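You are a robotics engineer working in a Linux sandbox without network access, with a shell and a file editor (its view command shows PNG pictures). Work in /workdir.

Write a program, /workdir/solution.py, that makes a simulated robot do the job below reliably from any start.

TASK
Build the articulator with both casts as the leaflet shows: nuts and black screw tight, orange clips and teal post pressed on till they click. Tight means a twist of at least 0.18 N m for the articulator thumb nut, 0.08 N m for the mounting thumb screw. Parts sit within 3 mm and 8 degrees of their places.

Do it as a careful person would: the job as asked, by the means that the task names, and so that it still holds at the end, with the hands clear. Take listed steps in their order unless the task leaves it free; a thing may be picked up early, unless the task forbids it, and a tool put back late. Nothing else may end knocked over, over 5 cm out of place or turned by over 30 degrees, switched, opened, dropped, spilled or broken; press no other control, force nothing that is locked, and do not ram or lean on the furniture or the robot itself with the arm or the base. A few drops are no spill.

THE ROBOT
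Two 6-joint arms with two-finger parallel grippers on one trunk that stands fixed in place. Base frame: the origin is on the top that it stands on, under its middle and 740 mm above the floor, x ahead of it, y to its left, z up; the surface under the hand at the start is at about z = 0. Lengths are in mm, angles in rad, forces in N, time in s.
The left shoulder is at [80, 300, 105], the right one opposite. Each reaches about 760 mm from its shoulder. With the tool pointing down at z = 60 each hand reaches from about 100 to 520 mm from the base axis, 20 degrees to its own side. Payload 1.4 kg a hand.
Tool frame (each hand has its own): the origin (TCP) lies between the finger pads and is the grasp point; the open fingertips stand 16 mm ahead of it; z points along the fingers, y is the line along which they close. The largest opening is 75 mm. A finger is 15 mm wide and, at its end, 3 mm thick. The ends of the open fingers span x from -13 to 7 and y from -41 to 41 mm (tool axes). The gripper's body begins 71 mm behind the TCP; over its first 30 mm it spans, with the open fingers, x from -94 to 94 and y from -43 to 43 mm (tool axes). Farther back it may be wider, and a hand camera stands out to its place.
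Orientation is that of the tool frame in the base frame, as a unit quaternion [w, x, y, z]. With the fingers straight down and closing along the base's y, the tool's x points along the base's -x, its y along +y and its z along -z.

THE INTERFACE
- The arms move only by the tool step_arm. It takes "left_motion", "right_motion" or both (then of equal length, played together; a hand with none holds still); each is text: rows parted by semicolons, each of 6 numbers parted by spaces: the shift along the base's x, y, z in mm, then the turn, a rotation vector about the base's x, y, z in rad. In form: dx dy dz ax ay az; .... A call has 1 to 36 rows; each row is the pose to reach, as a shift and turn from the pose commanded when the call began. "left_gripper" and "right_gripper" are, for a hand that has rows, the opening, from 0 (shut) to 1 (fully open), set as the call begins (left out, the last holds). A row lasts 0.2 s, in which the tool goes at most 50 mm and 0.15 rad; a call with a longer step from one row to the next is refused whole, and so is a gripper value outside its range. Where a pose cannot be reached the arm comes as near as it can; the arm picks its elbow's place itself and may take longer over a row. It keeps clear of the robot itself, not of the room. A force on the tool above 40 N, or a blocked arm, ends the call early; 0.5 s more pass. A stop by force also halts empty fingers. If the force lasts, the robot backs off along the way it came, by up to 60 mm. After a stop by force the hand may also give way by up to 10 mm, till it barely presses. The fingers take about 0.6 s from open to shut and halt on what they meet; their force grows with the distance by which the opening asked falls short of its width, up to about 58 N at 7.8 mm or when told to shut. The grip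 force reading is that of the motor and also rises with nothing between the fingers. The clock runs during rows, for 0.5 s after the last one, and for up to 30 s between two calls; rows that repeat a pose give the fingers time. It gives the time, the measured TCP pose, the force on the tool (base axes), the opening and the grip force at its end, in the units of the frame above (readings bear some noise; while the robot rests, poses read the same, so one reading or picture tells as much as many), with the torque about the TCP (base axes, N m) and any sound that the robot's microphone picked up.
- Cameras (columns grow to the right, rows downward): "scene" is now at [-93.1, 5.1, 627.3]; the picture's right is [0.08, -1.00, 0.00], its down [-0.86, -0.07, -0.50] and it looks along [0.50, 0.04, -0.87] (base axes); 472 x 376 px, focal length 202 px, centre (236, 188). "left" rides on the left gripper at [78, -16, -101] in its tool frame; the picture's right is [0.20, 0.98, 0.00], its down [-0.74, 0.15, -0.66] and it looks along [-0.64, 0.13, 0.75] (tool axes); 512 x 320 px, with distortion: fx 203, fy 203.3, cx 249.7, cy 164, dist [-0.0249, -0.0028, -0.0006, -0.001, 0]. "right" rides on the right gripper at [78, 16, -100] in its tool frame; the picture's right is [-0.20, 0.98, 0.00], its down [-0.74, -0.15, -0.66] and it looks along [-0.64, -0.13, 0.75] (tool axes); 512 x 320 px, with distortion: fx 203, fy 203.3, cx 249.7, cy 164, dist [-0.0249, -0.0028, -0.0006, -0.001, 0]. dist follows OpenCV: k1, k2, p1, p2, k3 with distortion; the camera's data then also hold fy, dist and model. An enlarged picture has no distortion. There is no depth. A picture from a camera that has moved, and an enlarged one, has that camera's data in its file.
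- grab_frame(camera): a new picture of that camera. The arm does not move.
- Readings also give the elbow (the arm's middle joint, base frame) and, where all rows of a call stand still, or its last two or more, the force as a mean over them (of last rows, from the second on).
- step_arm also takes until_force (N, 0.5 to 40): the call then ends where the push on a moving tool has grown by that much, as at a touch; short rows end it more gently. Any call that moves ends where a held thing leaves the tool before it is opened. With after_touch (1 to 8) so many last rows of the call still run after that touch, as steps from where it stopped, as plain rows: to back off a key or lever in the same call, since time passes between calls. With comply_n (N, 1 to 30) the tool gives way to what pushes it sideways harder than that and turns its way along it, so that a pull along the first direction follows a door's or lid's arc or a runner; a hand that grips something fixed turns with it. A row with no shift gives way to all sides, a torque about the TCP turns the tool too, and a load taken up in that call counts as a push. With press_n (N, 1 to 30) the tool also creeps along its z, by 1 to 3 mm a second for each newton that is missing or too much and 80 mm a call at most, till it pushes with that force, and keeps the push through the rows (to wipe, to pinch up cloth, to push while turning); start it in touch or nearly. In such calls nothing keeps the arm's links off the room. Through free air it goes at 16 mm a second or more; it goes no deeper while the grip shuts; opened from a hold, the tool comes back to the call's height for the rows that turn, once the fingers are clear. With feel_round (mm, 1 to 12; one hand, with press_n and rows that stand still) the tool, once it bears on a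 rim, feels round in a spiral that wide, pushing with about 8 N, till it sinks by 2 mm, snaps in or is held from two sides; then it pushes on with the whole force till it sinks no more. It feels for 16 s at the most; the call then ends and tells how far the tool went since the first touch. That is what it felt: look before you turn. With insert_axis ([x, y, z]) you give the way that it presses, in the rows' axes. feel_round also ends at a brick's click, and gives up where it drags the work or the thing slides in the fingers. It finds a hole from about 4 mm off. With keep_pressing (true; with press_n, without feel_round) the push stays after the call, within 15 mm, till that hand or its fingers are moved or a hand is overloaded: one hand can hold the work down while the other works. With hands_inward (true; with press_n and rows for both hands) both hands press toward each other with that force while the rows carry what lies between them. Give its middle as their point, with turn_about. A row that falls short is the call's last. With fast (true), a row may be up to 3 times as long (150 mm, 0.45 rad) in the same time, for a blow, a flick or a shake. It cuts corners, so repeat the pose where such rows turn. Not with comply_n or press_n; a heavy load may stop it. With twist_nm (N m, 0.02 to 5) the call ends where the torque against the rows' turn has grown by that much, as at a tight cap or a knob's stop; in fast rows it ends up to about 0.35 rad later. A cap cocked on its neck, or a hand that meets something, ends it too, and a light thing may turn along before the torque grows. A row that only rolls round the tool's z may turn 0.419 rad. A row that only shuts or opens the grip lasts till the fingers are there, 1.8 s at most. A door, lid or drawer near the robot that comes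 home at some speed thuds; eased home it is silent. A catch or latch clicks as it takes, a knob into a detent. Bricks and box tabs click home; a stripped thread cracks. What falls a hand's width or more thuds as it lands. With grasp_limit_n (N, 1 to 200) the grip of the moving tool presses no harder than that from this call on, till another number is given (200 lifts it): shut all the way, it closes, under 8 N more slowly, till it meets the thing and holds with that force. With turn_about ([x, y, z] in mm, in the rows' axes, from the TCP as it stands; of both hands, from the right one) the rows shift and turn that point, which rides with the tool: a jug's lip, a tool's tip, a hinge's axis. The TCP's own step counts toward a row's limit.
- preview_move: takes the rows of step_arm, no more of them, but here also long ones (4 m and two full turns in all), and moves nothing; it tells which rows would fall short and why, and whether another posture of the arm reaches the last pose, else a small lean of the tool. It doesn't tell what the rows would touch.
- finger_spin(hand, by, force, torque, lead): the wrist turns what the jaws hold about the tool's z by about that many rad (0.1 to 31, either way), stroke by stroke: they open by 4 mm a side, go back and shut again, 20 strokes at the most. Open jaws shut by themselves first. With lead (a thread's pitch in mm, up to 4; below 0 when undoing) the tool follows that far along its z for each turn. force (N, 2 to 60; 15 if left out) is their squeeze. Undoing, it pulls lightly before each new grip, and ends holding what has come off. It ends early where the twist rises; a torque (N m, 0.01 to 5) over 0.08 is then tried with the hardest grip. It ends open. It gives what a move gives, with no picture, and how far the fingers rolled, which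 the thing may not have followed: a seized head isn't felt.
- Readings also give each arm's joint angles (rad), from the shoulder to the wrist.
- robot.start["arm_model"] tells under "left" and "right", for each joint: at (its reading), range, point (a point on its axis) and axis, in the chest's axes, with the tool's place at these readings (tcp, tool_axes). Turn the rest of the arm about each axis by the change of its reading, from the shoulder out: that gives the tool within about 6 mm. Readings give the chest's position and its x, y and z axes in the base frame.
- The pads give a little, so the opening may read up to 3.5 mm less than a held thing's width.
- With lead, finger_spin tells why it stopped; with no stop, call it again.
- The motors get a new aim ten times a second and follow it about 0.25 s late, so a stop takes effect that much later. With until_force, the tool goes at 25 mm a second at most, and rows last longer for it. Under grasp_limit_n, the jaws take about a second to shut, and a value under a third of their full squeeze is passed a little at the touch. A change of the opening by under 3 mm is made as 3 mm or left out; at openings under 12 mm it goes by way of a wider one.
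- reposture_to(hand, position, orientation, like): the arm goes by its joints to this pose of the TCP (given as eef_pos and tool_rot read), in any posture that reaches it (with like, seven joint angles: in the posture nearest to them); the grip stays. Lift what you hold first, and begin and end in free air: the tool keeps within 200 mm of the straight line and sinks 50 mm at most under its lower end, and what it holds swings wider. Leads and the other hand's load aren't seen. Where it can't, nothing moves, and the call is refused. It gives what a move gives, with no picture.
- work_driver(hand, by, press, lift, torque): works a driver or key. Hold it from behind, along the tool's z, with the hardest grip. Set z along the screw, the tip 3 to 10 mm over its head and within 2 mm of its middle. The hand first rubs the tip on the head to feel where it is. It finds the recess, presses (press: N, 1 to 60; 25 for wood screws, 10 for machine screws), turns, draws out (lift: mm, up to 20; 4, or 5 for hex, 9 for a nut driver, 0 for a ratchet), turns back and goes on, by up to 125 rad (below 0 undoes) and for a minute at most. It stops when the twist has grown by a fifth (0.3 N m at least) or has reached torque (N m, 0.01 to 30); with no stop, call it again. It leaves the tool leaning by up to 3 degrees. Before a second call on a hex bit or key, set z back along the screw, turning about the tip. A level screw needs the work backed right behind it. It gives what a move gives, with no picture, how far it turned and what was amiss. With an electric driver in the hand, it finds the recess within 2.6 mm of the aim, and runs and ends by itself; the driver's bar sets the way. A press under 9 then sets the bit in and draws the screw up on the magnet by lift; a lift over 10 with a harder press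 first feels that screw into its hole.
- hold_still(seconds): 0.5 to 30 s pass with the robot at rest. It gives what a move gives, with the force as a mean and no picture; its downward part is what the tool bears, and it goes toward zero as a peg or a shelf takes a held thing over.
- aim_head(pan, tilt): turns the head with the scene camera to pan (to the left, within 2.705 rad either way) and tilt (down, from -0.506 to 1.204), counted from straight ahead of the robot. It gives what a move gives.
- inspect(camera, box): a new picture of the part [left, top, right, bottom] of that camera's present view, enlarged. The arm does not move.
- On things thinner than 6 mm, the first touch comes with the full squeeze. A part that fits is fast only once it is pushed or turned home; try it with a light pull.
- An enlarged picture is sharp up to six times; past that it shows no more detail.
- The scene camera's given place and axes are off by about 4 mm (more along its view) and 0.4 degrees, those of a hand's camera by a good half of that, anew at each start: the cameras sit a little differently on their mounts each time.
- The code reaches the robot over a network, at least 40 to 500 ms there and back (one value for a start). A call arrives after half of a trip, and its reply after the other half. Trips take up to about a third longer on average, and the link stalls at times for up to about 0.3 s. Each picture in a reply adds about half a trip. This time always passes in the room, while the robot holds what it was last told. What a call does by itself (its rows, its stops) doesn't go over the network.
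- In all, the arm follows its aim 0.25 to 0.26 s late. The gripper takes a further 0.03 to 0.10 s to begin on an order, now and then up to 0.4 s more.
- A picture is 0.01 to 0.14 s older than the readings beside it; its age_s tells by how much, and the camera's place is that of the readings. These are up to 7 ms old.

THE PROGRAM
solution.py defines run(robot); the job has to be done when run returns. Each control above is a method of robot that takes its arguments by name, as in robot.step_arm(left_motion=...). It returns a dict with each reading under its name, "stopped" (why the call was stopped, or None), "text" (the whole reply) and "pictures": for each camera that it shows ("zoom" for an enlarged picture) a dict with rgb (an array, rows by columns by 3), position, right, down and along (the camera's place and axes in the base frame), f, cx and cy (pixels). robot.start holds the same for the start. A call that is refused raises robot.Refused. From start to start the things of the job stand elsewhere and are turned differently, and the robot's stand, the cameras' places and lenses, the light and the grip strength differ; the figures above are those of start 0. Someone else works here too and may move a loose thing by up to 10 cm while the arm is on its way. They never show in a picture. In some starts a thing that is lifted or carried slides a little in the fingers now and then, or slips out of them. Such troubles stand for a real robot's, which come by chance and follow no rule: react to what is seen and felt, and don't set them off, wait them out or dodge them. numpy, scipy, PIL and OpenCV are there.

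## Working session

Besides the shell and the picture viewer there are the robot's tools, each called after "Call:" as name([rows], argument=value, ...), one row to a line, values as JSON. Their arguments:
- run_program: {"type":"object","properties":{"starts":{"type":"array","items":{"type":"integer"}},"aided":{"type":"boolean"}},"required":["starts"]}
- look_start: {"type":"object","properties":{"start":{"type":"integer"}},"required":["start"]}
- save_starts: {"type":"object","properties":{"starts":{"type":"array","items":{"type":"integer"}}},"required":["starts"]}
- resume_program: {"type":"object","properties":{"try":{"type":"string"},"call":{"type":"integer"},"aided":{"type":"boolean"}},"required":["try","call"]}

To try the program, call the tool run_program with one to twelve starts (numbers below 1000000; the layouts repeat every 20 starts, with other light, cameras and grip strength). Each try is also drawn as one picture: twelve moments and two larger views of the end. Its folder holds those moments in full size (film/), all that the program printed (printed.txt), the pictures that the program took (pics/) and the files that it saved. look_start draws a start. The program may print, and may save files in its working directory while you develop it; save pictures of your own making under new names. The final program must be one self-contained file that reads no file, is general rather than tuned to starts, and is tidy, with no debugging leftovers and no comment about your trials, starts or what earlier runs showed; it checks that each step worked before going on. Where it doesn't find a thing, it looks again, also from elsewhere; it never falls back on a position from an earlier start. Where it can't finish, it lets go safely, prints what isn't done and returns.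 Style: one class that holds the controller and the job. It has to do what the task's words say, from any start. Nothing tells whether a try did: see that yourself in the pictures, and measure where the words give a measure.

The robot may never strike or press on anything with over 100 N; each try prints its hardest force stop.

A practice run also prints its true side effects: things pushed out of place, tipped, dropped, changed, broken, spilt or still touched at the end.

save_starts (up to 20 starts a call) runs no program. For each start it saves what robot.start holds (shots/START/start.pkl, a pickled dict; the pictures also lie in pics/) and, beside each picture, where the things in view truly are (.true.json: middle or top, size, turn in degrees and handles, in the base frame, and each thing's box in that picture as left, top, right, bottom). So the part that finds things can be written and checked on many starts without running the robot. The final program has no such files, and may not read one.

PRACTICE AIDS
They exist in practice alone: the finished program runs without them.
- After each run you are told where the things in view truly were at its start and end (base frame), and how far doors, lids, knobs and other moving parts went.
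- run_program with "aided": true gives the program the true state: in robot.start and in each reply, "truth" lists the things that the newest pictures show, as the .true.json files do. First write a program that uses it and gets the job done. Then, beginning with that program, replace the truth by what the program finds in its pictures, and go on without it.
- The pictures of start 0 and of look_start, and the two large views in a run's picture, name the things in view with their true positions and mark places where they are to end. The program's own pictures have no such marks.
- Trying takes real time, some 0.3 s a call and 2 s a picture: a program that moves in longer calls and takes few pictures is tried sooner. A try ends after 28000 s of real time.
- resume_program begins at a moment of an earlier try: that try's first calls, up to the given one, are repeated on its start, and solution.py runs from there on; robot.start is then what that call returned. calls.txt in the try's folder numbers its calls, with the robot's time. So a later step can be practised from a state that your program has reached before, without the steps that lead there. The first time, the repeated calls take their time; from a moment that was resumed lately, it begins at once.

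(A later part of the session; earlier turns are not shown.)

```bash
cd /workdir && sed -n 286,365p src/act.py
```

```text
            if seat is not None and grip.cost < best.cost:
                if grip.key not in at_seat:
                    at_seat[grip.key] = min(self.to_seat(grip, part, seat @ turned)
                                            for turned in self.likenesses(part.kind))
                grip.cost += at_seat[grip.key]
            if grip.cost < best.cost:
                best = grip
        return best

    def free_spots(self, part, hands):
        """Places on the mat with room for a part, those that the hands reach best first."""
        taken = [(t.kind.shape, self.where(t)) for t in self.things[1:] if t.anchor is not None and t is not part]
        spots = [self.where(self.mat) @ flat(x, y, 0) for x in range(-70, 71, 35) for y in range(-400, 401, 40)]
        spots = [spot for spot in spots if all(gap(part.kind.shape, spot, *it) > 24 for it in taken + self.stands)]
        return sorted(spots, key=lambda spot: sum((norm((spot - h.foot.anchor)[:2, 3]) - 280) ** 2 for h in hands))

    def changeover(self, part, seat):
        """A grip and a free pose on the mat to bring a part to, from where it is easily taken to its seat."""
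        first, second = self.choose_grip(part, self.where(part), None), self.choose_grip(part, None, seat)
        best = np.inf, first, None
        if first.cost + second.cost == np.inf:
            return best
        for spot in self.free_spots(part, (first.hand, second.hand))[:6]:
            poses = [spot @ flat(0, 0, 0, degrees * DEG) for degrees in range(0, 360, 30)]
            down, again = (np.array([self.to_take(grip, part, where) for where in poses]) for grip in (first, second))
            alike = part.kind.symmetry or len(poses)
            costs = first.cost + second.cost + down + np.tile(again.reshape(alike, -1).min(0), alike)
            if costs.min() < best[0]:
                best = costs.min(), first, poses[costs.argmin()]
        return best

    # ------------------------------------------------------------------ taking a part

    def fetch(self, part):
        """Takes a part, if need be by way of a free spot, so that it can be brought to its place."""
        changeovers = 0 if part.kind in (PIN, SCREW) else 3
        for _ in range(10):
            self.search(self.base)
            self.search(part)
            seat = self.seat(part)
            grip, spot = self.choose_grip(part, self.where(part), seat), None
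            if grip.cost > 25 and changeovers:
                cost, first, free_spot = self.changeover(part, seat)
                if cost + 10 < grip.cost:
                    grip, spot = first, free_spot
            if grip.cost == np.inf:
                raise RuntimeError(f"no hand can bring the {part.name} to its place")
            if self.pick(part, grip):
                if spot is None:
                    return grip
                changeovers -= 1
                self.set_down(part, grip, spot)
        raise RuntimeError(f"the {part.name} couldn't be taken")

    def pick(self, part, grip):
        hand = grip.hand
        self.park(self.other(hand))
        above = part.kind.shape.high[2] - part.kind.tips + 18
        self.travel(hand, up(above) @ self.where(part) @ grip.tool, grip.width + 18)
        if all(self.near(part, grip, height) for height in (2, 0)) and self.grasp(part, grip):
            if part.kind in (SLEEVE, ARM):
                self.stands.append((part.kind.shape, self.where(part)))
            return True
        self.look_again(hand, part)
        return False

    def look_again(self, hand, part):
        """Backs off from a part that isn't where it was thought to be, and looks for it round there."""
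        self.travel(hand, up(50) @ self.where(hand), WIDEST)
        part.parent, part.anchor, part.known = None, self.where(part), False
        self.seek(self.picture(hand.camera), part)

    def near(self, part, grip, height):
        """Looks at a part again, and if it is still there brings the open fingers to height over the grip."""
        self.loosen(part, (0.4, 0.4, 0), (0, 0, 0.5))
        if not self.look_at(grip.hand, part):
            return False
        self.rest_free(grip.hand)
        return self.glide(grip.hand, up(height) @ self.where(part) @ grip.tool, 6)
```

```bash
cd /workdir && cat src/see.py
```

```text
# ---------------------------------------------------------------------------------------------- the robot

JOINTS = [0, 1, 3, 4, 5, 6]                                    # the real ones among the seven that are read
LINK_WEIGHTS = 9.81e-3 * np.array([0, 1.47, 0.98, 0.47, 0.4, 0.7])     # N m for each mm of lever
SAG = DEG * np.array([0, 0.055, 0.12, 0.5, 1.0, 0])           # bending behind the encoders, for each N m
PLAY = DEG * np.array([0.12, 0.07, 0.07, 0.12, 0.12, 0.12])   # what a joint's reading is off by, anew each move
STICKING = np.array([7, 11, 10, 12, 10, 8]) / 1000            # a joint's way back that undoes its friction
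STIFFNESS = np.array([80, 80, 80, 10, 10, 5])                  # of the joints, in N m for each rad
LINKS = [link_shape(60, 50), link_shape(264, 42), link_shape(252, 38), link_shape(110, 45)]
WIDEST = 75.0
MAT_TOP = 8.0


def arm_links(points):
    """Column, upper arm, forearm and wrist as shapes with their poses, from the points of the joints."""
    ends = [(points[0] - [0, 0, 30], points[0]), points[1:3], points[2:4], points[[3, 5]]]
    turns = [cross(np.array([0, 0, 1.0]), unit(b - a)) for a, b in ends]
    return [(link, pose(a, turn(unit(axis) * np.arctan2(norm(axis), unit(b - a)[2]))))
            for link, (a, b), axis in zip(LINKS, ends, turns)]


class Builder:
    """The controller and the job."""

    def __init__(self, robot):
        self.robot = robot
        self.random = np.random.default_rng(0)
        self.state, self.spread = np.zeros(0), np.zeros((0, 0))
        self.hands = [self.new_hand(side) for side in ("left", "right")]
        self.head = self.new_frame("scene", None, np.eye(4), [4, 4, 8], [0.4] * 3)
        self.mat, self.base, self.holder = (self.new_thing(k, k.name) for k in (MAT, BASE, HOLDER))
        self.parts = [self.new_thing(step[0], f"{step[0].name} ({n + 1})") for n, step in enumerate(LEAFLET)]
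        for part, (_, x, y, z, degrees) in zip(self.parts, LEAFLET):
            part.place, part.proud = flat(x, y, z, degrees * DEG), part.kind.proud
        self.upper_arm = next(part for part in self.parts if part.kind is ARM)
        self.things = [self.mat, self.base, self.holder] + self.parts
        self.mat_colours, self.stands = {}, []
        self.done, self.clicked = 0, False
        self.read(robot.start)

    # ------------------------------------------------------------------ what is known, and how well

    def new_slot(self, deviations, values=0.0):
        first = len(self.state)
        self.state = np.r_[self.state, values + np.zeros(6)]
        self.spread = np.pad(self.spread, (0, 6))
        self.spread[first:, first:] = np.diag(np.square(deviations))
        return slice(first, first + 6)

    def new_frame(self, name, parent, anchor, shift=(0, 0, 0), degrees=(0, 0, 0)):
        slot = self.new_slot(np.r_[shift, DEG * np.array(degrees)])
        return Record(name=name, parent=parent, anchor=anchor, slot=slot)

    def new_thing(self, its_kind, name):
        thing = self.new_frame(name, None, None)
        thing.kind, thing.known = its_kind, False
        return thing

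    def new_hand(self, side):
        start = self.robot.start
        model = start["arm_model"][side]
        points = np.array(model["point"])[JOINTS]
        u, _, vt = np.linalg.svd(np.transpose(model["tool_axes"]))
        low, high = np.array(model["range"])[JOINTS].T
        hand = Record(
            name=side, zero=np.array(model["at"])[JOINTS], low=low + 0.04, high=high - 0.04,
            points=points - points[0], axes=unit(np.array(model["axis"])[JOINTS]),
            tool=pose(model["tcp"] - points[0], u @ vt), held=None, grip=None, shapes={}, lag=np.zeros(6),
            foot=self.new_frame("foot", None, pose(points[0] + start["chest position"]), [5] * 3, [1.2] * 3),
            offset=self.new_slot([3 * DEG] * 6), sag=self.new_slot(0.5 * SAG, SAG), play=self.new_slot(PLAY))
        hand.joints = hand.aim = np.array(start[side + "_joint angles"])[JOINTS]
        read_pose = hand.foot.anchor @ self.kinematics(hand, hand.joints)[0]
        mount = inverse(read_pose) @ camera_pose(start["pictures"][side])
        hand.camera = self.new_frame(side, hand, mount, [2.5] * 3, [0.4] * 3)
        return hand

    def forget(self, slot, deviations):
        self.state[slot] = self.spread[slot] = self.spread[:, slot] = 0
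        self.spread[slot, slot] = np.diag(np.square(deviations))

    def loosen(self, frame, shift, degrees, axes=np.eye(4)):
        """Allows for a frame having moved by about so much, along and about axes given in the frame."""
        carry = adjoint(axes) * np.r_[shift, DEG * np.array(degrees)]
        self.spread[frame.slot, frame.slot] += carry @ carry.T

    def assume(self, thing, where, shift, degrees):
        thing.parent, thing.anchor, thing.known = None, where, True
        self.forget(thing.slot, np.r_[shift, DEG * np.array(degrees)])

    def attach(self, thing, parent):
        """From now on the thing rides with the parent (None: with nothing), where it is now."""
        (where, its_rates), (parent_pose, parent_rates) = self.locate(thing), self.locate(parent)
        change = np.eye(len(self.state))
        change[thing.slot] = adjoint(inverse(where)) @ (its_rates - parent_rates)
        self.spread = change @ self.spread @ change.T
        self.state[thing.slot] = 0
        thing.parent, thing.anchor = parent, inverse(parent_pose) @ where

    def expect(self, thing, relative, shift, degrees):
        """Takes in that a thing lies at about this pose in its parent's frame."""
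        miss = inverse(thing.anchor @ twist(self.state[thing.slot])) @ relative
        noise = np.diag(np.square(np.r_[shift, DEG * np.array(degrees)]))
        gain = self.spread[:, thing.slot] @ np.linalg.inv(self.spread[thing.slot, thing.slot] + noise)
        self.state += gain @ np.r_[miss[:3, 3], rotvec(miss)]
        self.spread -= gain @ self.spread[thing.slot]

    @staticmethod
    def kinematics(hand, joints):
        """The tool's pose and the joints' points and axes for a perfect arm, in its foot's frame."""
        frame, points, axes = np.eye(4), [], []
        for point, axis, angle in zip(hand.points, hand.axes, joints - hand.zero):
            points.append(apply(frame, point))
            axes.append(frame[:3, :3] @ axis)
            rotation = turn(axis * angle)
            frame = frame @ pose(point - rotation @ point, rotation)
        return frame @ hand.tool, np.array(points), np.array(axes)

    def posture(self, hand, joints):
        """The true arm at these readings: tool pose, joint points, joint screws and gravity's torques."""
        tool, points, axes = self.kinematics(hand, joints)
        centres = np.vstack([points[0], (points[1:4] + points[2:5]) / 2, points[5], apply(tool, [-44, 0, -85])])
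        levers = np.array([LINK_WEIGHTS[j:] @ (centres[j:] - points[j]) for j in range(6)])
        torques = (cross(levers, np.array([0, 0, -1.0])) * axes).sum(1)
        bent = joints + self.state[hand.offset] + self.state[hand.sag] * torques
        tool, points, axes = self.kinematics(hand, bent)
        foot = hand.foot.anchor @ twist(self.state[hand.foot.slot])
        points, axes = apply(foot, points), axes @ foot[:3, :3].T
        return foot @ tool, points, np.c_[cross(points, axes), axes].T, torques

    def joints(self, hand):
        return hand.joints + self.state[hand.play]

    def locate(self, frame):
        """The pose of a frame or a hand's tool, and the twist (base axes) that each state entry gives it."""
        if frame is None:
            return np.eye(4), np.zeros((6, len(self.state)))
        if frame in self.hands:
            where, _, screws, torques = self.posture(frame, self.joints(frame))
            rates = self.locate(frame.foot)[1]
            rates[:, frame.offset] = rates[:, frame.play] = screws
            rates[:, frame.sag] = screws * torques
            return where, rates
        where, rates = self.locate(frame.parent)
        where = where @ frame.anchor @ twist(self.state[frame.slot])
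        rates[:, frame.slot] += adjoint(where)
        return where, rates

    def where(self, frame):
        if frame is None:
            return np.eye(4)
        if frame in self.hands:
            return self.posture(frame, self.joints(frame))[0]
        return self.where(frame.parent) @ frame.anchor @ twist(self.state[frame.slot])

    def relative(self, frame, to):
        """As locate, but in another frame's axes."""
        (where, rates), (other, other_rates) = self.locate(frame), self.locate(to)
        return inverse(other) @ where, adjoint(inverse(other)) @ (rates - other_rates)

    def read(self, reply):
        for hand in self.hands:
            joints = np.array(reply[hand.name + "_joint angles"])[JOINTS]
            if (joints != hand.joints).any():
                self.forget(hand.play, PLAY)
                self.spread[hand.offset, hand.offset] += np.diag(np.abs(joints - hand.joints)) * (0.04 * DEG) ** 2
            hand.joints, hand.force, hand.torque = joints, reply[hand.name + "_wrist_force"], reply[hand.name + "_ft_torque"]
            hand.width = reply[hand.name + "_gripper_width"]
            hand.body = self.gripper(hand, hand.width)

    @staticmethod
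    def gripper(hand, opening):
        opening = round(float(np.clip(opening, 0.5, WIDEST + 1)), 1)
        if opening not in hand.shapes:
            hand.shapes[opening] = gripper_shape(opening, hand.camera.anchor)
        return hand.shapes[opening]

    def call(self, control, **arguments):
        reply = getattr(self.robot, control)(**arguments)
        if "left_joint angles" in reply:
            self.read(reply)
        self.clicked |= any(sound in str(reply.get("heard")) for sound in ("snap", "click"))
        return reply

    # ------------------------------------------------------------------ fitting the models to a picture

    def shown(self):
        return [t for t in self.things if t.known and (t.parent is not self.base or self.base.known)]

    def family(self, thing):
        return [thing] + [t for t in self.things if t.parent is thing]

    def bodies(self, view, without=()):
        """All that may hide something in this view, as shapes with their poses in the camera's frame."""
        found = [(t.kind.shape, self.where(t)) for t in self.shown() if t is not self.mat and t not in without]
        for hand in self.hands:
            found += [(hand.body, self.where(hand))] + arm_links(self.posture(hand, self.joints(hand))[1])
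        back = inverse(self.where(view.camera))
        return [(body, back @ where) for body, where in found]

    def outlines(self, view, things, spacing=4, fingers=False):
        """The visible outline of each thing, and if asked of the empty fingers before a hand's camera."""
        wanted = [(t, t.kind.shape, t.kind.rough) for t in things]
        hand = view.camera.parent
        if fingers and hand and not hand.held and hand.width > 25:
            wanted.append((hand, hand.body, 0.25))
        found = []
        for frame, body, rough in wanted:
            where, rates = self.relative(frame, view.camera)
            points, normals = outline(view, body, where, spacing)
            found.append(Record(frame=frame, points=points, normals=normals, rates=rates, rough=rough))
        visible = ~hidden(np.vstack([line.points for line in found]), self.bodies(view))
        for line in found:
            keep, visible = np.split(visible, [len(line.points)])
            line.points, line.normals = line.points[keep], line.normals[keep]
        return [line for line in found if len(line.points) > 3]

    def snap(self, view, things, rates, tries=600):
        """Searches the twists that the state's doubt allows for the one that puts the things' outlines best
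        on edges, and moves the state there. Rates tells what twist the state gives them. Returns the score."""
        lines = self.outlines(view, things)
        if not lines:
            return 0.0
        every = 1 + sum(len(line.points) for line in lines) // 220
        points = np.vstack([line.points for line in lines])[::every]
        normals = np.vstack([line.normals for line in lines])[::every]
        values, vectors = np.linalg.eigh(rates @ self.spread @ rates.T)
        scale = np.sqrt(np.maximum(values, 1e-12))

        def pixels(draws):
            six = (draws * scale) @ vectors.T
            return project(view, points + six[:, None, :3] + cross(six[:, None, 3:], points))

        draws = self.random.normal(size=(tries, 6))
        draws[0] = 0
        extent = np.median(norm(pixels(draws[:50]) - project(view, points)))
        step = 0.4
        while True:
            blur = 4 if extent * step > 7 else 2 if extent * step > 2.5 else 1
            scores = edge_score(view, pixels(draws), normals, blur) - 0.001 * (draws ** 2).sum(1)
            best = np.argsort(-scores)[:tries // 30]
            if extent * step < 0.3:
                break
            draws = np.vstack([draws[best], np.repeat(draws[best], 29, 0)
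                               + step * self.random.normal(size=(29 * len(best), 6))])
            step *= 0.55
        self.state += self.spread @ rates.T @ vectors @ (draws[best[0]] / scale)
        return scores[best[0]]

    def measure(self, view, things, share, origin):
        """Each outline's offsets to the edges found near it, as linear equations in the state less origin.

        Three more unknowns for each outline take up what lighting and blur do to all its points alike."""
        lines = self.outlines(view, things, fingers=self.mat in things)
        for line in lines:
            points, pixels = line.points, project(view, line.points)
            slopes = np.stack([((project(view, points + 0.01 * axis) - pixels) * line.normals).sum(1)
                               for axis in np.eye(3)], 1) / 0.01
            rows = np.c_[slopes, cross(points, slopes)]
            line.noise = np.hypot(0.3, line.rough * norm(slopes))
            doubt = np.sqrt(np.abs(((rows @ (line.rates @ self.spread @ line.rates.T)) * rows).sum(1)))
            line.reach = 1.2 + 2.5 * line.noise + share * np.minimum(2.5 * doubt, 4 + view.focal[0] / 100)
            line.offsets, strength = find_edges(view, pixels, line.normals, line.reach)
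            line.valid = strength > 9
            line.target = line.offsets + rows @ (line.rates @ (self.state - origin))
            line.rows = np.c_[rows, line.noise[:, None] * np.c_[np.full(len(rows), 0.5), 0.35 * line.normals]]
            line.misses = line.offsets
        return lines

    def fit(self, view, things, origin):
        """One Kalman step from the state origin, begun at the present state. Returns, for each thing's name,
        which points of its outline then lie on edges."""
        size = len(self.state)
        for share in (1, 0.5, 0.2, 0):
            lines = self.measure(view, things, share, origin)
            for _ in range(4):
                information, pull, solved = np.zeros((size, size)), np.zeros(size), []
                for line in lines:
                    weights = line.valid / line.noise ** 2 / (1 + len(line.noise) / 60)
                    weights = weights / (1 + (line.misses / (0.35 * line.reach)) ** 2) ** 2
                    normal = (line.rows.T * weights) @ np.c_[line.rows, line.target]
                    extra = np.linalg.solve(normal[6:, 6:9] + np.eye(3), normal[6:])
                    reduced = normal[:6] - normal[:6, 6:9] @ extra
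                    information += line.rates.T @ reduced[:, :6] @ line.rates
                    pull += line.rates.T @ reduced[:, 9]
                    solved.append(extra)
                posterior = np.linalg.solve(np.eye(size) + self.spread @ information, self.spread)
                self.state = origin + posterior @ pull
                for line, extra in zip(lines, solved):
                    six = line.rates @ (self.state - origin)
                    line.misses = line.target - line.rows @ np.r_[six, extra[:, 9] - extra[:, :6] @ six]
        self.spread = (posterior + posterior.T) / 2
        return {line.frame.name: line.valid & (np.abs(line.misses) < 2.2 * line.noise) for line in lines}

    def take_in(self, view):
        """Corrects the state with a picture, unless it makes no sense. A part that doesn't fit is searched for
        close by; failing that it is left out, and is unknown if the bare mat shows in its place."""
        origin, prior, things = self.state.copy(), self.spread.copy(), self.shown()
        held = next((t for t in things if t.parent in self.hands), None)
        rates = self.relative(self.mat, view.camera)[1]
        unsure, shifted = np.trace(rates[3:] @ prior @ rates[3:].T) > (0.8 * DEG) ** 2, []
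        while True:
            self.state, self.spread = origin.copy(), prior.copy()
            still = [t for t in things if t is not held]
            if unsure:
                self.snap(view, still, rates, 6000)
            for part in (t for t in shifted if t in things):
                if part is held:
                    self.loosen(held, (4, 0.5, 4), (2, 8, 2), inverse(held.anchor) @ up(8))
                else:
                    self.loosen(part, (1.2, 1.2, 0.2), (0, 0, 1.2))
                self.snap(view, [part], self.relative(part, view.camera)[1], 1500 if part is held else 300)
            view.hits.update(self.fit(view, things, origin))
            shares = [support(view.hits, [t]) for t in still if support(view.hits, [t], None) is not None]
            if unsure and (len(shares) < 3 or np.median(shares) < 0.65):
                self.state, self.spread, view.hits = origin, prior, {}
                return False
            poor = [t for t in things[1:] if support(view.hits, [t], 1) < (0.6 if t in shifted else 0.5)]
            if held in things and held not in poor + shifted:
                change = (self.state - origin)[held.slot]
                poor += [held] * bool(change @ np.linalg.pinv(prior[held.slot, held.slot]) @ change > 16)
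            if not poor:
                return True
            for thing in poor:
                if thing.parent is not None and thing not in shifted:
                    shifted.append(thing)
                else:
                    thing.known = thing.parent is not None or not self.bare(view, thing)
                    things.remove(thing)

    def refit(self, view, thing, shift, degrees):
        """Searches for a thing round where it was thought to be. Tells whether it was found there."""
        state, spread, family = self.state.copy(), self.spread.copy(), self.family(thing)
        self.loosen(thing, shift, degrees, up(thing.kind.shape.high[2] / 2))
        self.snap(view, family, self.relative(thing, view.camera)[1], 4000)
        view.hits.update(self.fit(view, family, state))
        if support(view.hits, family) > 0.72:
            return True
        self.state, self.spread = state, spread
        return False

    # ------------------------------------------------------------------ finding things

    def mat_colour(self, view):
        """The mat's colour as this camera sees it."""
        spots = self.random.uniform(-1, 1, (4000, 3)) * [110, 470, 0]
        spots = apply(self.relative(self.mat, view.camera)[0], spots)
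        pixels = project(view, spots)
        free = in_view(view, spots, pixels) & ~hidden(spots, self.bodies(view))
        if free.sum() > 100:
            colours = sample(view.rgb, pixels[free])
            ranked = colours[np.argsort(blueness(colours))]
            self.mat_colours[view.camera.name] = np.median(ranked[len(ranked) // 2:-len(ranked) // 5], 0)
        return self.mat_colours.get(view.camera.name, self.mat_colours.get("scene"))

    def coloured(self, view, its_kind):
        middle, spread = its_kind.colour
        colours = tints(cv2.GaussianBlur(view.rgb, (0, 0), 0.8), self.mat_colour(view))
        return np.float32((np.abs(colours - middle) < spread).all(-1))

    def bare(self, view, thing):
        """Whether most of the thing's place is in sight and shows the mat."""
        solid = thing.kind.shape.solids[0]
        points = apply(self.relative(thing, view.camera)[0], 0.8 * solid.points + 0.2 * solid.points.mean(0))
        pixels = project(view, points)
        seen = in_view(view, points, pixels) & ~hidden(points, self.bodies(view, self.family(thing)))
        return seen.mean() > 0.5 and sample(self.coloured(view, MAT), pixels[seen]).mean() > 0.6

    def colour_map(self, view, thing):
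        """1 where the picture has the thing's colour, 0 where not, and in between where that can't be told."""
        result = self.coloured(view, thing.kind)
        stands_in = [self.holder] if thing.kind in (PIN, SCREW) else []
        for body, frame in self.bodies(view, stands_in):
            for solid in body.solids:
                points = apply(frame, solid.points)
                points = points[(points[:, 2] > 10) & (norm(points[:, :2]) < 1.75 * points[:, 2])]
                if len(points) > 2:
                    cv2.fillConvexPoly(result, cv2.convexHull(np.int32(np.round(project(view, points)))), 0.5)
        result[[0, -1]] = result[:, [0, -1]] = 0.5
        return result

    def candidates(self, view, thing):
        """Poses on the mat in which the thing would cover pixels of its own colour, the best first."""
        its_kind, colours = thing.kind, self.colour_map(view, thing)
        solid = its_kind.shape.solids[0]
        centre = (solid.vertices.min(0) + solid.vertices.max(0)) / 2
        inner = self.random.permutation(solid.points - centre)[:60]
        inner *= np.resize([0.88, 0.88, 0.6], len(inner))[:, None]
        radius = norm(solid.vertices[:, :2] - centre[:2]).max()
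        step = np.clip(radius / 8, 1.5, 4)
        to_camera = self.relative(self.mat, view.camera)[0]
        xs, ys = np.meshgrid(np.arange(-170, 170, step), np.arange(-530, 530, step))
        spots = np.c_[xs.ravel(), ys.ravel(), np.full(xs.size, its_kind.rest + centre[2])]
        seen = apply(to_camera, spots)
        pixels = project(view, seen)
        nearby = cv2.blur(np.float32(colours == 1), (1 + int(view.focal[0] / 40),) * 2)
        spots = spots[in_view(view, seen, pixels) & (sample(nearby, pixels) > 0.15)]
        period = 2 * np.pi / max(its_kind.symmetry, 1)
        found = [np.zeros((0, 5))]
        for yaw in np.arange(0, period, step / radius) if its_kind.symmetry else [0.0]:
            offsets = apply(flat(0, 0, 0, yaw), inner)
            scores = sample(colours, project(view, apply(to_camera, spots[:, None] + offsets))).mean(1)
            found.append(np.c_[spots, np.full(len(spots), yaw), scores][scores > 0.68 - 0.02 * len(self.family(thing)[1:])])
        found, chosen = np.vstack(found), []
        while len(found) and len(chosen) < 16:
            best = found[found[:, 4].argmax()]
            chosen.append(self.where(self.mat) @ flat(*best[:4]) @ pose(-centre))
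            turned = np.abs((found[:, 3] - best[3] + period / 2) % period - period / 2)
            found = found[(norm(found[:, :2] - best[:2]) > 0.5 * radius) | (turned > 20 * DEG)]
        return [where for where in chosen if all(
            gap(its_kind.shape, where, t.kind.shape, self.where(t)) > -3 for t in self.shown()
            if t not in (self.mat, self.holder))]

    def seek(self, view, thing):
        """Looks for an unknown thing anywhere on the mat in this view."""
        state, spread, former = self.state.copy(), self.spread.copy(), thing.anchor
        turning, family, rated = (1 if thing.kind.symmetry else 0), self.family(thing), []
        for where in self.candidates(view, thing):
            for shift, degrees in ((3, 12), (1.5, 3)):
                self.assume(thing, where, (shift, shift, 0), (0, 0, degrees * turning))
                rates = adjoint(inverse(self.where(view.camera))) @ self.locate(thing)[1]
                score = self.snap(view, family, rates, 300)
                where = self.where(thing)
            rated.append((score, where))
        for _, where in sorted(rated, key=lambda pair: -pair[0])[:2]:
            self.state, self.spread = state.copy(), spread.copy()
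            self.assume(thing, where, (2, 2, 0.05), (0.05, 0.05, 3 * turning))
            points = apply(self.relative(thing, view.camera)[0], thing.kind.shape.solids[0].points)
            in_sight = in_view(view, points, project(view, points)) & ~hidden(points, self.bodies(view, family))
            if in_sight.mean() > 0.7 and support(self.fit(view, family, self.state.copy()), family) > 0.66:
                return True
        self.state, self.spread, thing.anchor, thing.known = state, spread, former, False
        return False

    def seek_all(self, view):
        """Looks for every unknown thing, the large ones first so that they can't be taken for small ones."""
        unknown = [t for t in self.things[1:] if not t.known and t.parent is None]
        for thing in sorted(unknown, key=lambda t: -norm((t.kind.shape.high - t.kind.shape.low)[:2])):
            if thing.kind is not SCREW or self.holder.known:
                self.seek(view, thing)

    def find_mat(self, picture):
        """Finds the blue mat in a picture of the head's camera."""
        self.head.anchor = camera_pose(picture)
        view = make_view(picture, self.head)
        grid = np.dstack(np.meshgrid(np.arange(-320, 321, 4.0), np.arange(-720, 721, 4.0), [0.0]))
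        best, level = 0.0, None
        for degrees in sorted(range(-30, 31, 2), key=abs):
            frame = flat(300, 0, MAT_TOP, degrees * DEG)
            blue = blueness(sample(view.rgb, project(view, apply(inverse(self.head.anchor) @ frame, grid))))
            level = np.percentile(blue, 91) if level is None else level
            cover = cv2.blur(np.float32(np.abs(blue - level) < 0.07), (60, 240), borderType=cv2.BORDER_CONSTANT)
            if cover.max() > best:
                best, where = cover.max(), frame @ pose(grid[cover > cover.max() - 0.002].mean(0))
        if best < 0.3:
            return False
        self.assume(self.mat, where, (4, 12, 0), (0, 0, 1))
        self.snap(view, [self.mat], self.relative(self.mat, self.head)[1], 1500)
        self.mat.known = support(self.fit(view, [self.mat], self.state.copy()), [self.mat]) > 0.55
        if self.mat.known:
            self.mat_colour(view)
        return self.mat.known
```

```bash
cd /workdir && cat src/wrap.py src/dbg.py dev/snapl.py src/x_nut.py
```

```text
import pickle, base64, zlib, time, traceback
class Dev(Builder):
    def __init__(self, robot):
        self.n = 0; self.log = []; self.t = 0; self.nv = 0
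        super().__init__(robot)
    def say(self, *a): print(f'[{self.n} {self.t:.0f}s]', *a)
    def call(self, control, **kw):
        self.n += 1
        r = super().call(control, **kw)
        self.t = r.get('time', self.t)
        self.log.append((control, kw, {k: v for k, v in r.items() if LOG or k != 'pictures'}))
        odd = {k: v for k, v in r.items() if not k.startswith(('left_', 'right_', 'chest', 'head', 'time', 'text', 'pictures', 'truth')) and v and 'joints allow' not in k}
        if odd: self.say(control, {k: v for k, v in odd.items() if not k.startswith('stopped ')})
        return r
    def take_in(self, view):
        h = view.camera.parent; T0 = self.where(view.camera); kn = [t for t in self.things if t.known]
        held = h.held if h and h.held and h.held.parent is h else None
        if held: H0 = self.relative(held, h)[0]
        before = pickle.dumps(self.memory())
        ok = super().take_in(view)
        lost = [t.name for t in kn if not t.known]
        weak = [k for k, v in view.hits.items() if len(v) >= 40 and v.mean() < 0.55]
        if lost or not ok or weak:
            pickle.dump(dict(pickle.loads(before), view={k: v.name if k == 'camera' else {} if k in ('hits', 'gradients') else np.uint8(v) if k == 'rgb' else v for k, v in vars(view).items() if k != 'image'}), open(f'snap_v{self.n}.pkl', 'wb'))
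        if VERBOSE or lost or not ok or weak:
            self.say('  pic', view.camera.name[0], int(view.focal[0]), '' if ok else 'BAD', fmt(inverse(T0) @ self.where(view.camera)).round(1), sup(view), f'LOST {lost}' if lost else '',
                     f'inhand {fmt(inverse(H0) @ self.relative(held, h)[0]).round(1)}' if held else '')
        if OVERLAY or lost or not ok or weak: cv2.imwrite(f'ov_{self.n:04d}.jpg', overlay(self, view, 1.5)[..., ::-1])
        return ok
    def seek(self, view, thing):
        ok = super().seek(view, thing)
        if ok and (self.done or VERBOSE > 1): self.say('  found', thing.name, fmt(self.where(thing)).round(1))
        return ok
    def choose_grip(self, part, lies, seat):
        t = time.process_time(); g = super().choose_grip(part, lies, seat)
        if g.cost < np.inf:
            T = (seat if lies is None else lies) @ g.tool
            self.say('grip', part.name, g.hand.name, 'yaw', round(heading(T) / DEG % 360 - 180), 'tilt', round(180 - lean(T) / DEG), f'cost {g.cost:.1f} {time.process_time() - t:.1f}s', 'take' * (lies is not None), 'seat' * (seat is not None))
        else: self.say('no grip', part.name, f'{time.process_time() - t:.1f}s')
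        return g
    def changeover(self, part, seat):
        r = super().changeover(part, seat); self.say('changeover', round(r[0], 1), None if r[2] is None else fmt(r[2])); return r
    def grasp(self, part, grip):
        ok = super().grasp(part, grip); hand = grip.hand
        self.say('grasp', ok, hand.width, 'tool miss', self.relative(hand, part)[0][:3, 3] - grip.tool[:3, 3], 'at', fmt(self.where(part)).round(1))
        return ok
    def misfit(self, part):
        r = super().misfit(part); T = self.where(part); place = self.seat(part)
        self.say('  misfit', round(r[0], 2), (T[:3, 3] - place[:3, 3]).round(1), fmt(inverse(place) @ T)[3:].round(1))
        return r
    def press(self, part, hand):
        n = self.n; r = super().press(part, hand); self.say('PRESS', r, [l[2][hand.name + '_wrist_force'][2] for l in self.log[n - self.n:]]); return r
    def withdraw(self): self.snapshot('end'); super().withdraw()
    def straighten(self, *a):
        super().straighten(*a); self.say('arm', fmt(self.relative(self.upper_arm, self.base)[0]))
    def put_aside(self, part, grip): self.say('PUT ASIDE', part.name, grip.hand.width); super().put_aside(part, grip)
    def wiggle(self, *a): self.say('WIGGLE', a[-1]); super().wiggle(*a)
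    def longest_stroke(self, *a):
        h, y = r = super().longest_stroke(*a); self.say('stroke', h.name, round(y[0] / DEG), round(y[-1] / DEG)); return r
    def rolled(self, hand, centre, yaws):
        self.say('  roll: part z', round(self.relative(self.parts[self.done], self.base)[0][2, 3], 1), 'tool off', (self.where(hand)[:3, 3] - centre).round(1), 'base', fmt(self.where(self.base))[[0, 1, 5]])
        return super().rolled(hand, centre, yaws)
    def drive(self, hand, ps, *a, **k):
        r = super().drive(hand, ps, *a, **k)
        if k.get('rest') == 0: self.say('    twist', hand.torque[2], round(STIFFNESS[5] * (hand.joints[5] - hand.aim[5]), 2), 'J6', round(hand.joints[5] / DEG, 1), hand.width)
        return r
    def glide(self, hand, goal, *a, **kw):
        r = super().glide(hand, goal, *a, **kw)
        if hand.held and VERBOSE: self.say('  glide to z', round(goal[2, 3], 1), 'off', (self.where(hand) - goal)[:3, 3], (rotvec(self.where(hand) @ inverse(goal)) / DEG).round(1), 'F', hand.force)
        return r
    def expect(self, thing, relative, *a):
        self.say('placed', thing.name, fmt(self.relative(thing, self.base)[0]), 'base', fmt(self.where(self.base)))
        super().expect(thing, relative, *a)
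    def frames(self): return self.things + [self.head] + [f for h in self.hands for f in (h.foot, h.camera)]
    def refit(self, view, thing, *a):
        ok = super().refit(view, thing, *a); self.say('REFIT', thing.name, ok, sup(view), fmt(self.where(thing))); return ok
    def search(self, thing):
        if not thing.known: self.say('SEARCH', thing.name)
        super().search(thing)
    def snapshot(self, tag): pickle.dump(self.memory(), open(f'snap_{tag}.pkl', 'wb')); self.say('SNAP', tag)
    def memory(self):
        return dict(places=[(p.place, p.proud) for p in self.parts], stands=self.stands, n=self.n, done=self.done, state=self.state, spread=self.spread, colours=self.mat_colours,
                 frames=[(f.anchor, f.parent and f.parent.name, getattr(f, 'known', None)) for f in self.frames()],
                 hands=[{k: (v and v.name if k == 'held' else v) for k, v in vars(h).items() if k not in ('foot', 'camera', 'body', 'shapes', 'grip')} for h in self.hands])
    def restore(self, s):
        by = {f.name: f for f in self.things + self.hands}; self.stands = s.get('stands', [])
        self.n, self.done, self.state, self.spread, self.mat_colours = s['n'], s['done'], s['state'], s['spread'], s['colours']
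        for f, (a, p, k) in zip(self.frames(), s['frames']): f.anchor, f.parent, f.known = a, by.get(p), k
        for p, (a, b) in zip(self.parts, s.get('places', [])): p.place, p.proud = a, b
        for h, d in zip(self.hands, s['hands']):
            vars(h).update(d); h.held = by.get(h.held); h.shapes = {}; h.body = self.gripper(h, h.width)
    def step(self, part):
        self.snapshot(self.done)
        if self.done >= STOP: raise StopIteration
        if not self.done: self.say('unknown', [t.name for t in self.things if not t.known])
        super().step(part)
def run(robot):
    if SNAP:
        real = robot
        class Proxy:
            start = pickle.loads(zlib.decompress(base64.b64decode(START)))
            def __getattr__(self, k): return getattr(real, k)
        robot = Proxy()
    pickle.dump({**robot.start, 'pictures': {c: {k: v for k, v in p.items() if k != 'rgb'} for c, p in robot.start['pictures'].items()}}, open('start.pkl', 'wb'))
    b = Dev(robot)
    if SNAP: b.restore(pickle.loads(zlib.decompress(base64.b64decode(SNAP))))
    t = time.time()
    try: (EXPERIMENT or Dev.build)(b)
    except StopIteration: pass
    except Exception: print(traceback.format_exc()[-1500:]); b.snapshot('fail')
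    print('real clock', time.strftime('%H:%M:%S'))
    print('real time', round(time.time() - t), 'cpu', round(time.process_time()))
    if LOG: pickle.dump(b.log, open('log.pkl', 'wb'))


np.set_printoptions(precision=2, suppress=True, linewidth=220)
def overlay(b, view, sc=2):
    im = cv2.resize(view.rgb.astype(np.uint8), None, fx=sc, fy=sc, interpolation=cv2.INTER_CUBIC)
    for l in b.outlines(view, b.shown(), 5, True):
        for u in (project(view, l.points) + .5) * sc - .5:
            cv2.circle(im, (int(round(u[0] * 8)), int(round(u[1] * 8))), 7, (255, 0, 0), -1, cv2.LINE_AA, 3)
    return im
def tile(ims, cols, out):
    w = max(i.shape[1] for i in ims); h = max(i.shape[0] for i in ims)
    W = np.zeros((h * ((len(ims) + cols - 1) // cols), w * cols, 3), np.uint8)
    for k, i in enumerate(ims): W[k // cols * h:k // cols * h + i.shape[0], k % cols * w:k % cols * w + i.shape[1]] = i
    cv2.imwrite(out, W[..., ::-1])
def fmt(T): return np.r_[T[:3, 3], rotvec(T) / DEG]
def short(n): return n.split()[0][:3] + (n[n.index('(') + 1:-1] if '(' in n else '')
def sup(view): return ' '.join(f'{short(k)}:{int(100*v)}' for k, v in ((k, v.mean()) for k, v in view.hits.items() if len(v) >= 14))
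exec(open('/workdir/dev/load.py').read())
SNAP=None;VERBOSE=0;OVERLAY=0
exec(open('/workdir/src/wrap.py').read())
def snap(run,tag):
    d=glob.glob(f'/workdir/runs/{run}*')[0]
    b=Dev(Record(start=pickle.load(open(d+'/start.pkl' if os.path.exists(d+'/start.pkl') else '/workdir/shots/0/start.pkl','rb')))); b.restore(pickle.load(open(f'{d}/snap_{tag}.pkl','rb'))); return b
def snapv(run,tag):
    b=snap(run,tag); d=glob.glob(f'/workdir/runs/{run}*')[0]; v=Record(**pickle.load(open(f'{d}/snap_{tag}.pkl','rb'))['view'])
    v.camera={'scene':b.head,'left':b.hands[0].camera,'right':b.hands[1].camera}[v.camera]; v.rgb=np.float32(v.rgb); v.image=cv2.GaussianBlur(22*np.sqrt(v.rgb+10),(0,0),0.6); return b,v

def bring(b, part, place):
    hand = b.pick(part, place)
    width, seat = hand.width, b.where(b.base) @ place
    place = place @ min(b.likenesses(part.kind), key=lambda like: b.awkwardness(
        hand, b.carrying(hand, part, seat @ like), width + 10, part.kind.entry + 8, part))
    b.travel(hand, b.carrying(hand, part, up(part.kind.entry + 6) @ b.where(b.base) @ place))
    b.line_up(hand, part, place)
    return hand, place, width
def probe(b, hand, part, place, heights):
    goal = b.carrying(hand, part, b.where(b.base) @ place)
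    for h in heights:
        b.glide(hand, up(h) @ goal, 1)
        b.say('   h', h, 'part in base', fmt(b.relative(part, b.base)[0]))
        if (b.where(hand) - goal)[2, 3] > h + 5: break
def experiment(b):
    part = b.parts[3]; place = flat(74, 60, 88, 0)
    hand, place, width = bring(b, part, place)
    b.snapshot('a')
    probe(b, hand, part, place, range(17, -6, -2))
    b.look_at(hand, part); b.say('part in base', fmt(b.relative(part, b.base)[0]))
    b.relax(hand); b.let_go(hand, width)
    b.attach(part, b.base); b.loosen(part, (0.5, 0.5, 2), (2, 2, 0))
    b.look_at(hand, part); b.say('part in base', fmt(b.relative(part, b.base)[0]))
    b.park(hand)
    left = b.hands[0]
    T = b.where(part)
    goal = pose(T[:3, 3] + [0, 0, 19], pointing_down(-35 * DEG, 0))
    b.travel(left, up(18) @ goal, 46)
    b.loosen(part, (0.5, 0.5, 2), (2, 2, 0))
    b.look_at(left, part); b.say('part in base', fmt(b.relative(part, b.base)[0]))
    b.snapshot('b')
```

```bash
cd /workdir && ls runs | tail -8; grep -nE "stroke|roll|twist|step_arm|SNAP|placed|Giving|REFIT" runs/024_start21*/printed.txt | sed -n 1,150p | cut -c1-220
```

```text
019_start0
020_start0
021_start0
022_start0
023_start0
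024_start21
024_start22
024_start23
1:[29 69s] SNAP 0
10:[55 116s] placed sleeve (1) [ 74.64 -60.37  13.51   0.09   0.44 -29.38] base [235.82  83.25   7.98   0.01  -0.02  -0.42]
11:[55 116s] SNAP 1
19:[81 161s] placed sleeve (2) [ 74.15  59.49  13.17   0.05   0.5  -15.05] base [235.99  82.99   7.98   0.01  -0.03  -0.46]
20:[81 161s] SNAP 2
29:[110 207s] placed bridge (3) [ 73.45  -0.29  76.07  -0.24   0.04 -90.09] base [235.81  82.82   7.99   0.    -0.04  -0.41]
30:[110 207s] SNAP 3
39:[140 265s] placed thumb nut (4) [73.49 59.4  95.63  0.43  0.4  45.  ] base [236.13  82.61   8.     0.    -0.04  -0.54]
40:[140 265s] stroke left 88 -152
41:[148 287s]   roll: part z 95.3 tool off [-0.5 -0.4 -0.6] base [235.98  82.75  -0.58]
42:[150 300s]   roll: part z 95.3 tool off [-0.5  1.5 -1. ] base [235.98  82.75  -0.58]
43:[154 311s]   roll: part z 94.0 tool off [ 1.  -0.7 -1.4] base [235.87  82.73  -0.55]
44:[156 324s]   roll: part z 94.0 tool off [ 0.5 -0.5 -0.2] base [235.87  82.73  -0.55]
45:[160 335s]   roll: part z 92.4 tool off [-1.2 -0.9 -0.9] base [235.87  82.76  -0.56]
46:[162 346s]   roll: part z 92.4 tool off [1.  0.2 0.5] base [235.87  82.76  -0.56]
47:[163 352s] step_arm {'stopped': 'stopped in row 17 (left hand): the torque grew by the amount asked; the commanded pose is now the measured one'}
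48:[166 356s]   roll: part z 90.8 tool off [ 0.4 -0.1  0.1] base [235.81  82.78  -0.56]
49:[168 360s]     twist 0.01 0.08 J6 107.7 26.8
50:[169 361s]     twist 0.07 0.08 J6 104.3 26.8
51:[170 362s]     twist 0.03 0.08 J6 100.9 26.8
52:[171 363s]     twist 0.06 0.04 J6 97.0 26.8
53:[172 364s]     twist 0.08 0.04 J6 93.1 26.8
54:[173 365s]     twist 0.03 0.07 J6 89.5 26.8
55:[174 366s]     twist 0.04 0.05 J6 85.7 26.8
56:[175 367s]     twist 0.07 0.03 J6 81.7 26.8
57:[176 368s]     twist 0.03 0.02 J6 77.5 26.8
58:[177 369s]     twist 0.02 0.06 J6 73.8 26.8
59:[178 370s]     twist 0.05 0.06 J6 70.1 26.8
60:[179 371s]     twist 0.07 0.01 J6 65.9 26.8
61:[180 372s]     twist 0.09 0.04 J6 62.0 26.8
62:[181 373s]     twist 0.05 0.06 J6 58.4 26.8
63:[182 374s]     twist 0.0 0.04 J6 54.5 26.8
64:[183 374s]     twist 0.04 0.04 J6 50.6 26.8
65:[184 375s]     twist 0.06 0.06 J6 47.0 26.8
66:[186 378s]   roll: part z 90.8 tool off [-1.1  1.1 -0.1] base [235.81  82.78  -0.56]
67:[187 381s]   roll: part z 90.8 tool off [-0.3  0.6  0.3] base [235.81  82.78  -0.56]
68:[191 393s]   roll: part z 89.6 tool off [-0.  -0.7  0.2] base [235.77  82.84  -0.55]
69:[193 404s]   roll: part z 89.6 tool off [-0.6  0.5 -0.9] base [235.77  82.84  -0.55]
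70:[197 415s]   roll: part z 88.1 tool off [ 0.8 -0.5  0.6] base [235.7   82.83  -0.57]
71:[198 421s] step_arm {'stopped': 'stopped in row 17 (left hand): the held thing left the tool; the commanded pose is now the measured one'}
72:[201 425s]   roll: part z 87.8 tool off [ 0.5  2.3 -0.2] base [235.96  83.11  -0.86]
73:[203 429s]     twist 0.22 -0.02 J6 105.5 26.8
74:[204 430s]     twist 0.24 0.0 J6 101.1 26.8
75:[205 431s]     twist 0.33 0.05 J6 97.3 26.8
76:[206 432s]     twist 0.46 0.09 J6 93.9 26.8
77:[207 433s]     twist 0.35 0.15 J6 91.3 26.8
78:[208 434s]     twist 0.36 0.11 J6 88.2 26.8
79:[209 435s]     twist 0.3 0.13 J6 85.3 26.8
80:[210 436s]     twist 0.2 0.05 J6 81.6 26.8
81:[211 437s]     twist -0.04 -0.08 J6 76.3 26.0
82:[212 438s]     twist 0.07 -0.06 J6 71.2 25.3
83:[213 438s]     twist 0.16 0.01 J6 67.0 25.1
84:[214 439s]     twist 0.32 0.08 J6 63.5 24.9
85:[215 440s]     twist 0.48 0.12 J6 60.5 25.1
86:[216 441s]     twist 0.35 0.16 J6 58.0 25.1
87:[217 442s]     twist 0.42 0.12 J6 55.0 25.3
88:[218 443s] step_arm {'stopped': 'stopped in row 1 (left hand): the held thing left the tool; the commanded pose is now the measured one'}
89:[218 443s]     twist 0.05 -0.09 J6 49.7 0.0
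90:[220 446s]   roll: part z 87.8 tool off [14.8  6.1 -0.6] base [235.96  83.11  -0.86]
91:[223 449s]   roll: part z 87.6 tool off [ 2.3  0.6 -1.2] base [235.97  83.36  -0.82]
92:[224 454s] step_arm {'stopped': 'stopped in row 16 (left hand): the held thing left the tool; the commanded pose is now the measured one'}
93:[227 458s]   roll: part z 87.5 tool off [ 3.1  1.1 -0.6] base [236.05  83.79  -0.79]
94:[229 462s]     twist 0.25 0.1 J6 107.3 24.9
95:[230 463s]     twist 0.5 0.23 J6 105.6 24.9
96:[231 464s]     twist 0.43 0.26 J6 104.2 24.9
97:[232 465s]     twist 0.51 0.26 J6 102.8 25.1
98:[233 466s]     twist 0.48 0.28 J6 101.7 25.1
99:[234 467s]     twist 0.58 0.31 J6 100.9 25.1
100:[235 468s]     twist 0.57 0.32 J6 100.2 25.1
102:[239 471s] placed thumb nut (4) [73.87 60.32 87.32 -0.41  0.37 44.64] base [236.2   83.83   7.99  -0.    -0.05  -0.81]
103:[239 471s] SNAP 4
110:[265 518s] placed thumb nut (5) [ 73.52 -60.38  95.71  -0.38  -0.43  29.42] base [236.32  83.61   8.     0.01  -0.05  -0.73]
111:[265 518s] stroke left 72 -168
112:[273 539s]   roll: part z 95.4 tool off [1.1 0.9 0.9] base [236.27  83.58  -0.71]
113:[275 552s]   roll: part z 95.4 tool off [ 1.7 -0.3 -1.4] base [236.27  83.58  -0.71]
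114:[279 564s]   roll: part z 93.9 tool off [ 0.2  1.  -0.3] base [236.3   83.57  -0.67]
115:[281 575s]   roll: part z 93.9 tool off [ 0.2  0.  -0.3] base [236.3   83.57  -0.67]
116:[285 587s]   roll: part z 92.6 tool off [ 0.5 -0.5 -0.7] base [236.28  83.59  -0.65]
117:[287 602s]   roll: part z 92.6 tool off [ 1.2  0.4 -0.3] base [236.28  83.59  -0.65]
118:[291 613s]   roll: part z 91.0 tool off [-0.2 -0.4 -0.3] base [236.28  83.59  -0.66]
119:[293 624s]   roll: part z 91.0 tool off [-0.5 -0.  -0.4] base [236.28  83.59  -0.66]
120:[297 636s]   roll: part z 89.5 tool off [-0.  -0.2  0.8] base [236.32  83.59  -0.67]
121:[299 647s]   roll: part z 89.5 tool off [ 0.4 -1.  -0.2] base [236.32  83.59  -0.67]
122:[300 650s] step_arm {'stopped': 'stopped in row 9 (left hand): the torque grew by the amount asked; the commanded pose is now the measured one'}
123:[303 652s]   roll: part z 88.5 tool off [ 0.2  1.  -1.4] base [236.27  83.58  -0.64]
124:[305 656s]     twist 0.17 0.08 J6 109.8 26.8
125:[306 658s]     twist 0.35 0.17 J6 107.3 26.8
126:[307 658s]     twist 0.29 0.19 J6 105.1 26.8
127:[308 659s]     twist 0.45 0.19 J6 102.9 26.8
128:[309 660s]     twist 0.5 0.23 J6 101.2 26.8
129:[310 661s]     twist 0.38 0.24 J6 99.6 26.8
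130:[311 662s]     twist 0.42 0.25 J6 98.1 26.8
131:[312 663s]     twist 0.34 0.23 J6 96.3 26.8
132:[313 664s]     twist 0.36 0.23 J6 94.6 26.8
133:[314 665s]     twist 0.42 0.19 J6 92.4 26.8
134:[315 666s]     twist 0.27 0.15 J6 89.8 26.8
135:[316 667s]     twist 0.19 0.16 J6 87.2 26.8
136:[317 668s]     twist 0.21 0.13 J6 84.3 26.4
137:[318 669s]     twist 0.03 0.09 J6 81.0 26.2
138:[319 670s]     twist -0.12 -0.03 J6 76.3 25.5
139:[320 671s]     twist 0.09 0.08 J6 72.9 25.1
140:[321 672s]     twist 0.42 0.17 J6 70.5 24.9
141:[322 673s]     twist 0.44 0.26 J6 69.1 24.9
142:[323 674s]     twist 0.55 0.27 J6 67.8 24.9
143:[324 675s]     twist 0.53 0.29 J6 66.8 24.9
144:[325 676s]     twist 0.42 0.32 J6 66.1 25.1
146:[329 679s] placed thumb nut (5) [ 73.88 -60.18  88.12  -0.38   0.42  29.28] base [236.17  83.65   7.99   0.01  -0.05  -0.69]
147:[329 679s] SNAP 5
156:[361 733s] placed lower plate (6) [-0.58  0.08 13.99  0.05 -0.18  0.15] base [236.68  83.77   8.01   0.    -0.06  -0.56]
157:[361 733s] SNAP 6
164:[386 778s] placed pin table (7) [-62.53  -0.37  14.88  -0.2   -0.75  74.67] base [236.29  83.74   8.     0.01  -0.05  -0.71]
165:[386 778s] SNAP 7
181:[434 861s] placed lower cast (8) [-2.21 -0.03 23.96 -0.13 -0.19  0.  ] base [236.54  84.16   8.01   0.01  -0.04  -0.66]
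182:[434 861s] SNAP 8
197:[516 1024s] placed wax bite (9) [-0.41  0.42 48.69  0.39 -0.42  0.13] base [236.26  84.31   8.     0.01  -0.04  -0.69]
198:[516 1024s] SNAP 9
205:[541 1066s] placed upper cast (10) [-1.38  0.34 53.9   0.07 -0.21 -0.01] base [236.21  84.12   8.     0.01  -0.03  -0.55]
206:[541 1066s] SNAP 10
215:[569 1111s] placed upper plate (11) [ 0.09  0.52 81.39 -0.16  0.02  0.66] base [236.17  83.71   8.01   0.01  -0.03  -0.78]
216:[569 1111s] SNAP 11
225:[599 1161s] placed upper arm (12) [-0.26 -0.52 94.06 -0.64 -0.24  0.08] base [235.9   83.73   8.02   0.01  -0.03  -0.5 ]
226:[599 1161s] SNAP 12
233:[627 1203s] step_arm {'heard': 'snap'}
236:[632 1208s] placed clip (13) [ 74.5  -20.01 104.94   0.11  -1.57   0.19] base [236.12  83.77   8.01   0.02  -0.03  -0.65]
237:[632 1208s] SNAP 13
244:[661 1251s] step_arm {'heard': 'snap'}
247:[666 1256s] placed clip (14) [  74.23   19.92  105.07    1.01    0.88 -179.51] base [236.    83.8    8.02   0.02  -0.04  -0.7 ]
248:[666 1256s] SNAP 14
254:[689 1292s] step_arm {'heard': 'snap'}
257:[694 1297s] placed post (15) [ 39.55  -0.91 102.05   0.1   -1.08 -30.04] base [236.18  83.66   8.02   0.02  -0.04  -0.6 ]
258:[694 1297s] SNAP 15
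268:[727 1354s] placed incisal pin (16) [ -62.17   -1.96   25.79    0.23   -0.52 -119.86] base [236.48  83.93   8.02   0.02  -0.03  -0.68]
269:[727 1354s] SNAP 16
278:[759 1406s] placed thumb screw (17) [ -1.11  -0.62  97.14  -0.05  -0.57 -90.31] base [236.68  83.43   8.01   0.02  -0.03  -0.32]
279:[759 1406s] stroke left -67 -171
280:[766 1419s]   roll: part z 96.8 tool off [-0.2 -0.5  2.3] base [236.62  83.38  -0.35]
281:[768 1428s]   roll: part z 96.8 tool off [-0.1 -2.   0.4] base [236.62  83.38  -0.35]
282:[772 1434s]   roll: part z 96.0 tool off [-0.5 -1.4  0.8] base [236.61  83.61  -0.54]
283:[774 1442s]   roll: part z 96.0 tool off [-0.3 -0.5  1.7] base [236.61  83.61  -0.54]
284:[778 1448s]   roll: part z 95.4 tool off [-1.1 -1.3  0.2] base [236.7   83.7   -0.55]
285:[780 1457s]   roll: part z 95.4 tool off [-0.2 -0.  -0.5] base [236.7   83.7   -0.55]
286:[784 1463s]   roll: part z 95.1 tool off [-1.7 -0.1  0.1] base [236.81  83.73  -0.54]
287:[786 1470s]   roll: part z 95.1 tool off [1.  0.8 1. ] base [236.81  83.73  -0.54]
288:[790 1477s]   roll: part z 94.4 tool off [-0.4 -0.5  0. ] base [236.83  83.83  -0.56]
289:[792 1484s]   roll: part z 94.4 tool off [-0.1 -0.6 -0.5] base [236.83  83.83  -0.56]
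290:[796 1492s]   roll: part z 94.2 tool off [-0.3 -0.1 -0.2] base [236.84  83.64  -0.53]
291:[798 1501s]   roll: part z 94.2 tool off [ 0.6 -0.2  0.5] base [236.84  83.64  -0.53]
292:[802 1509s]   roll: part z 93.7 tool off [-0.4 -0.4  0.2] base [236.82  83.59  -0.5 ]
293:[804 1516s]   roll: part z 93.7 tool off [ 0.1  0.6 -0.5] base [236.82  83.59  -0.5 ]
294:[808 1523s]   roll: part z 93.6 tool off [-0.2 -0.1  0. ] base [236.92  83.43  -0.43]
```

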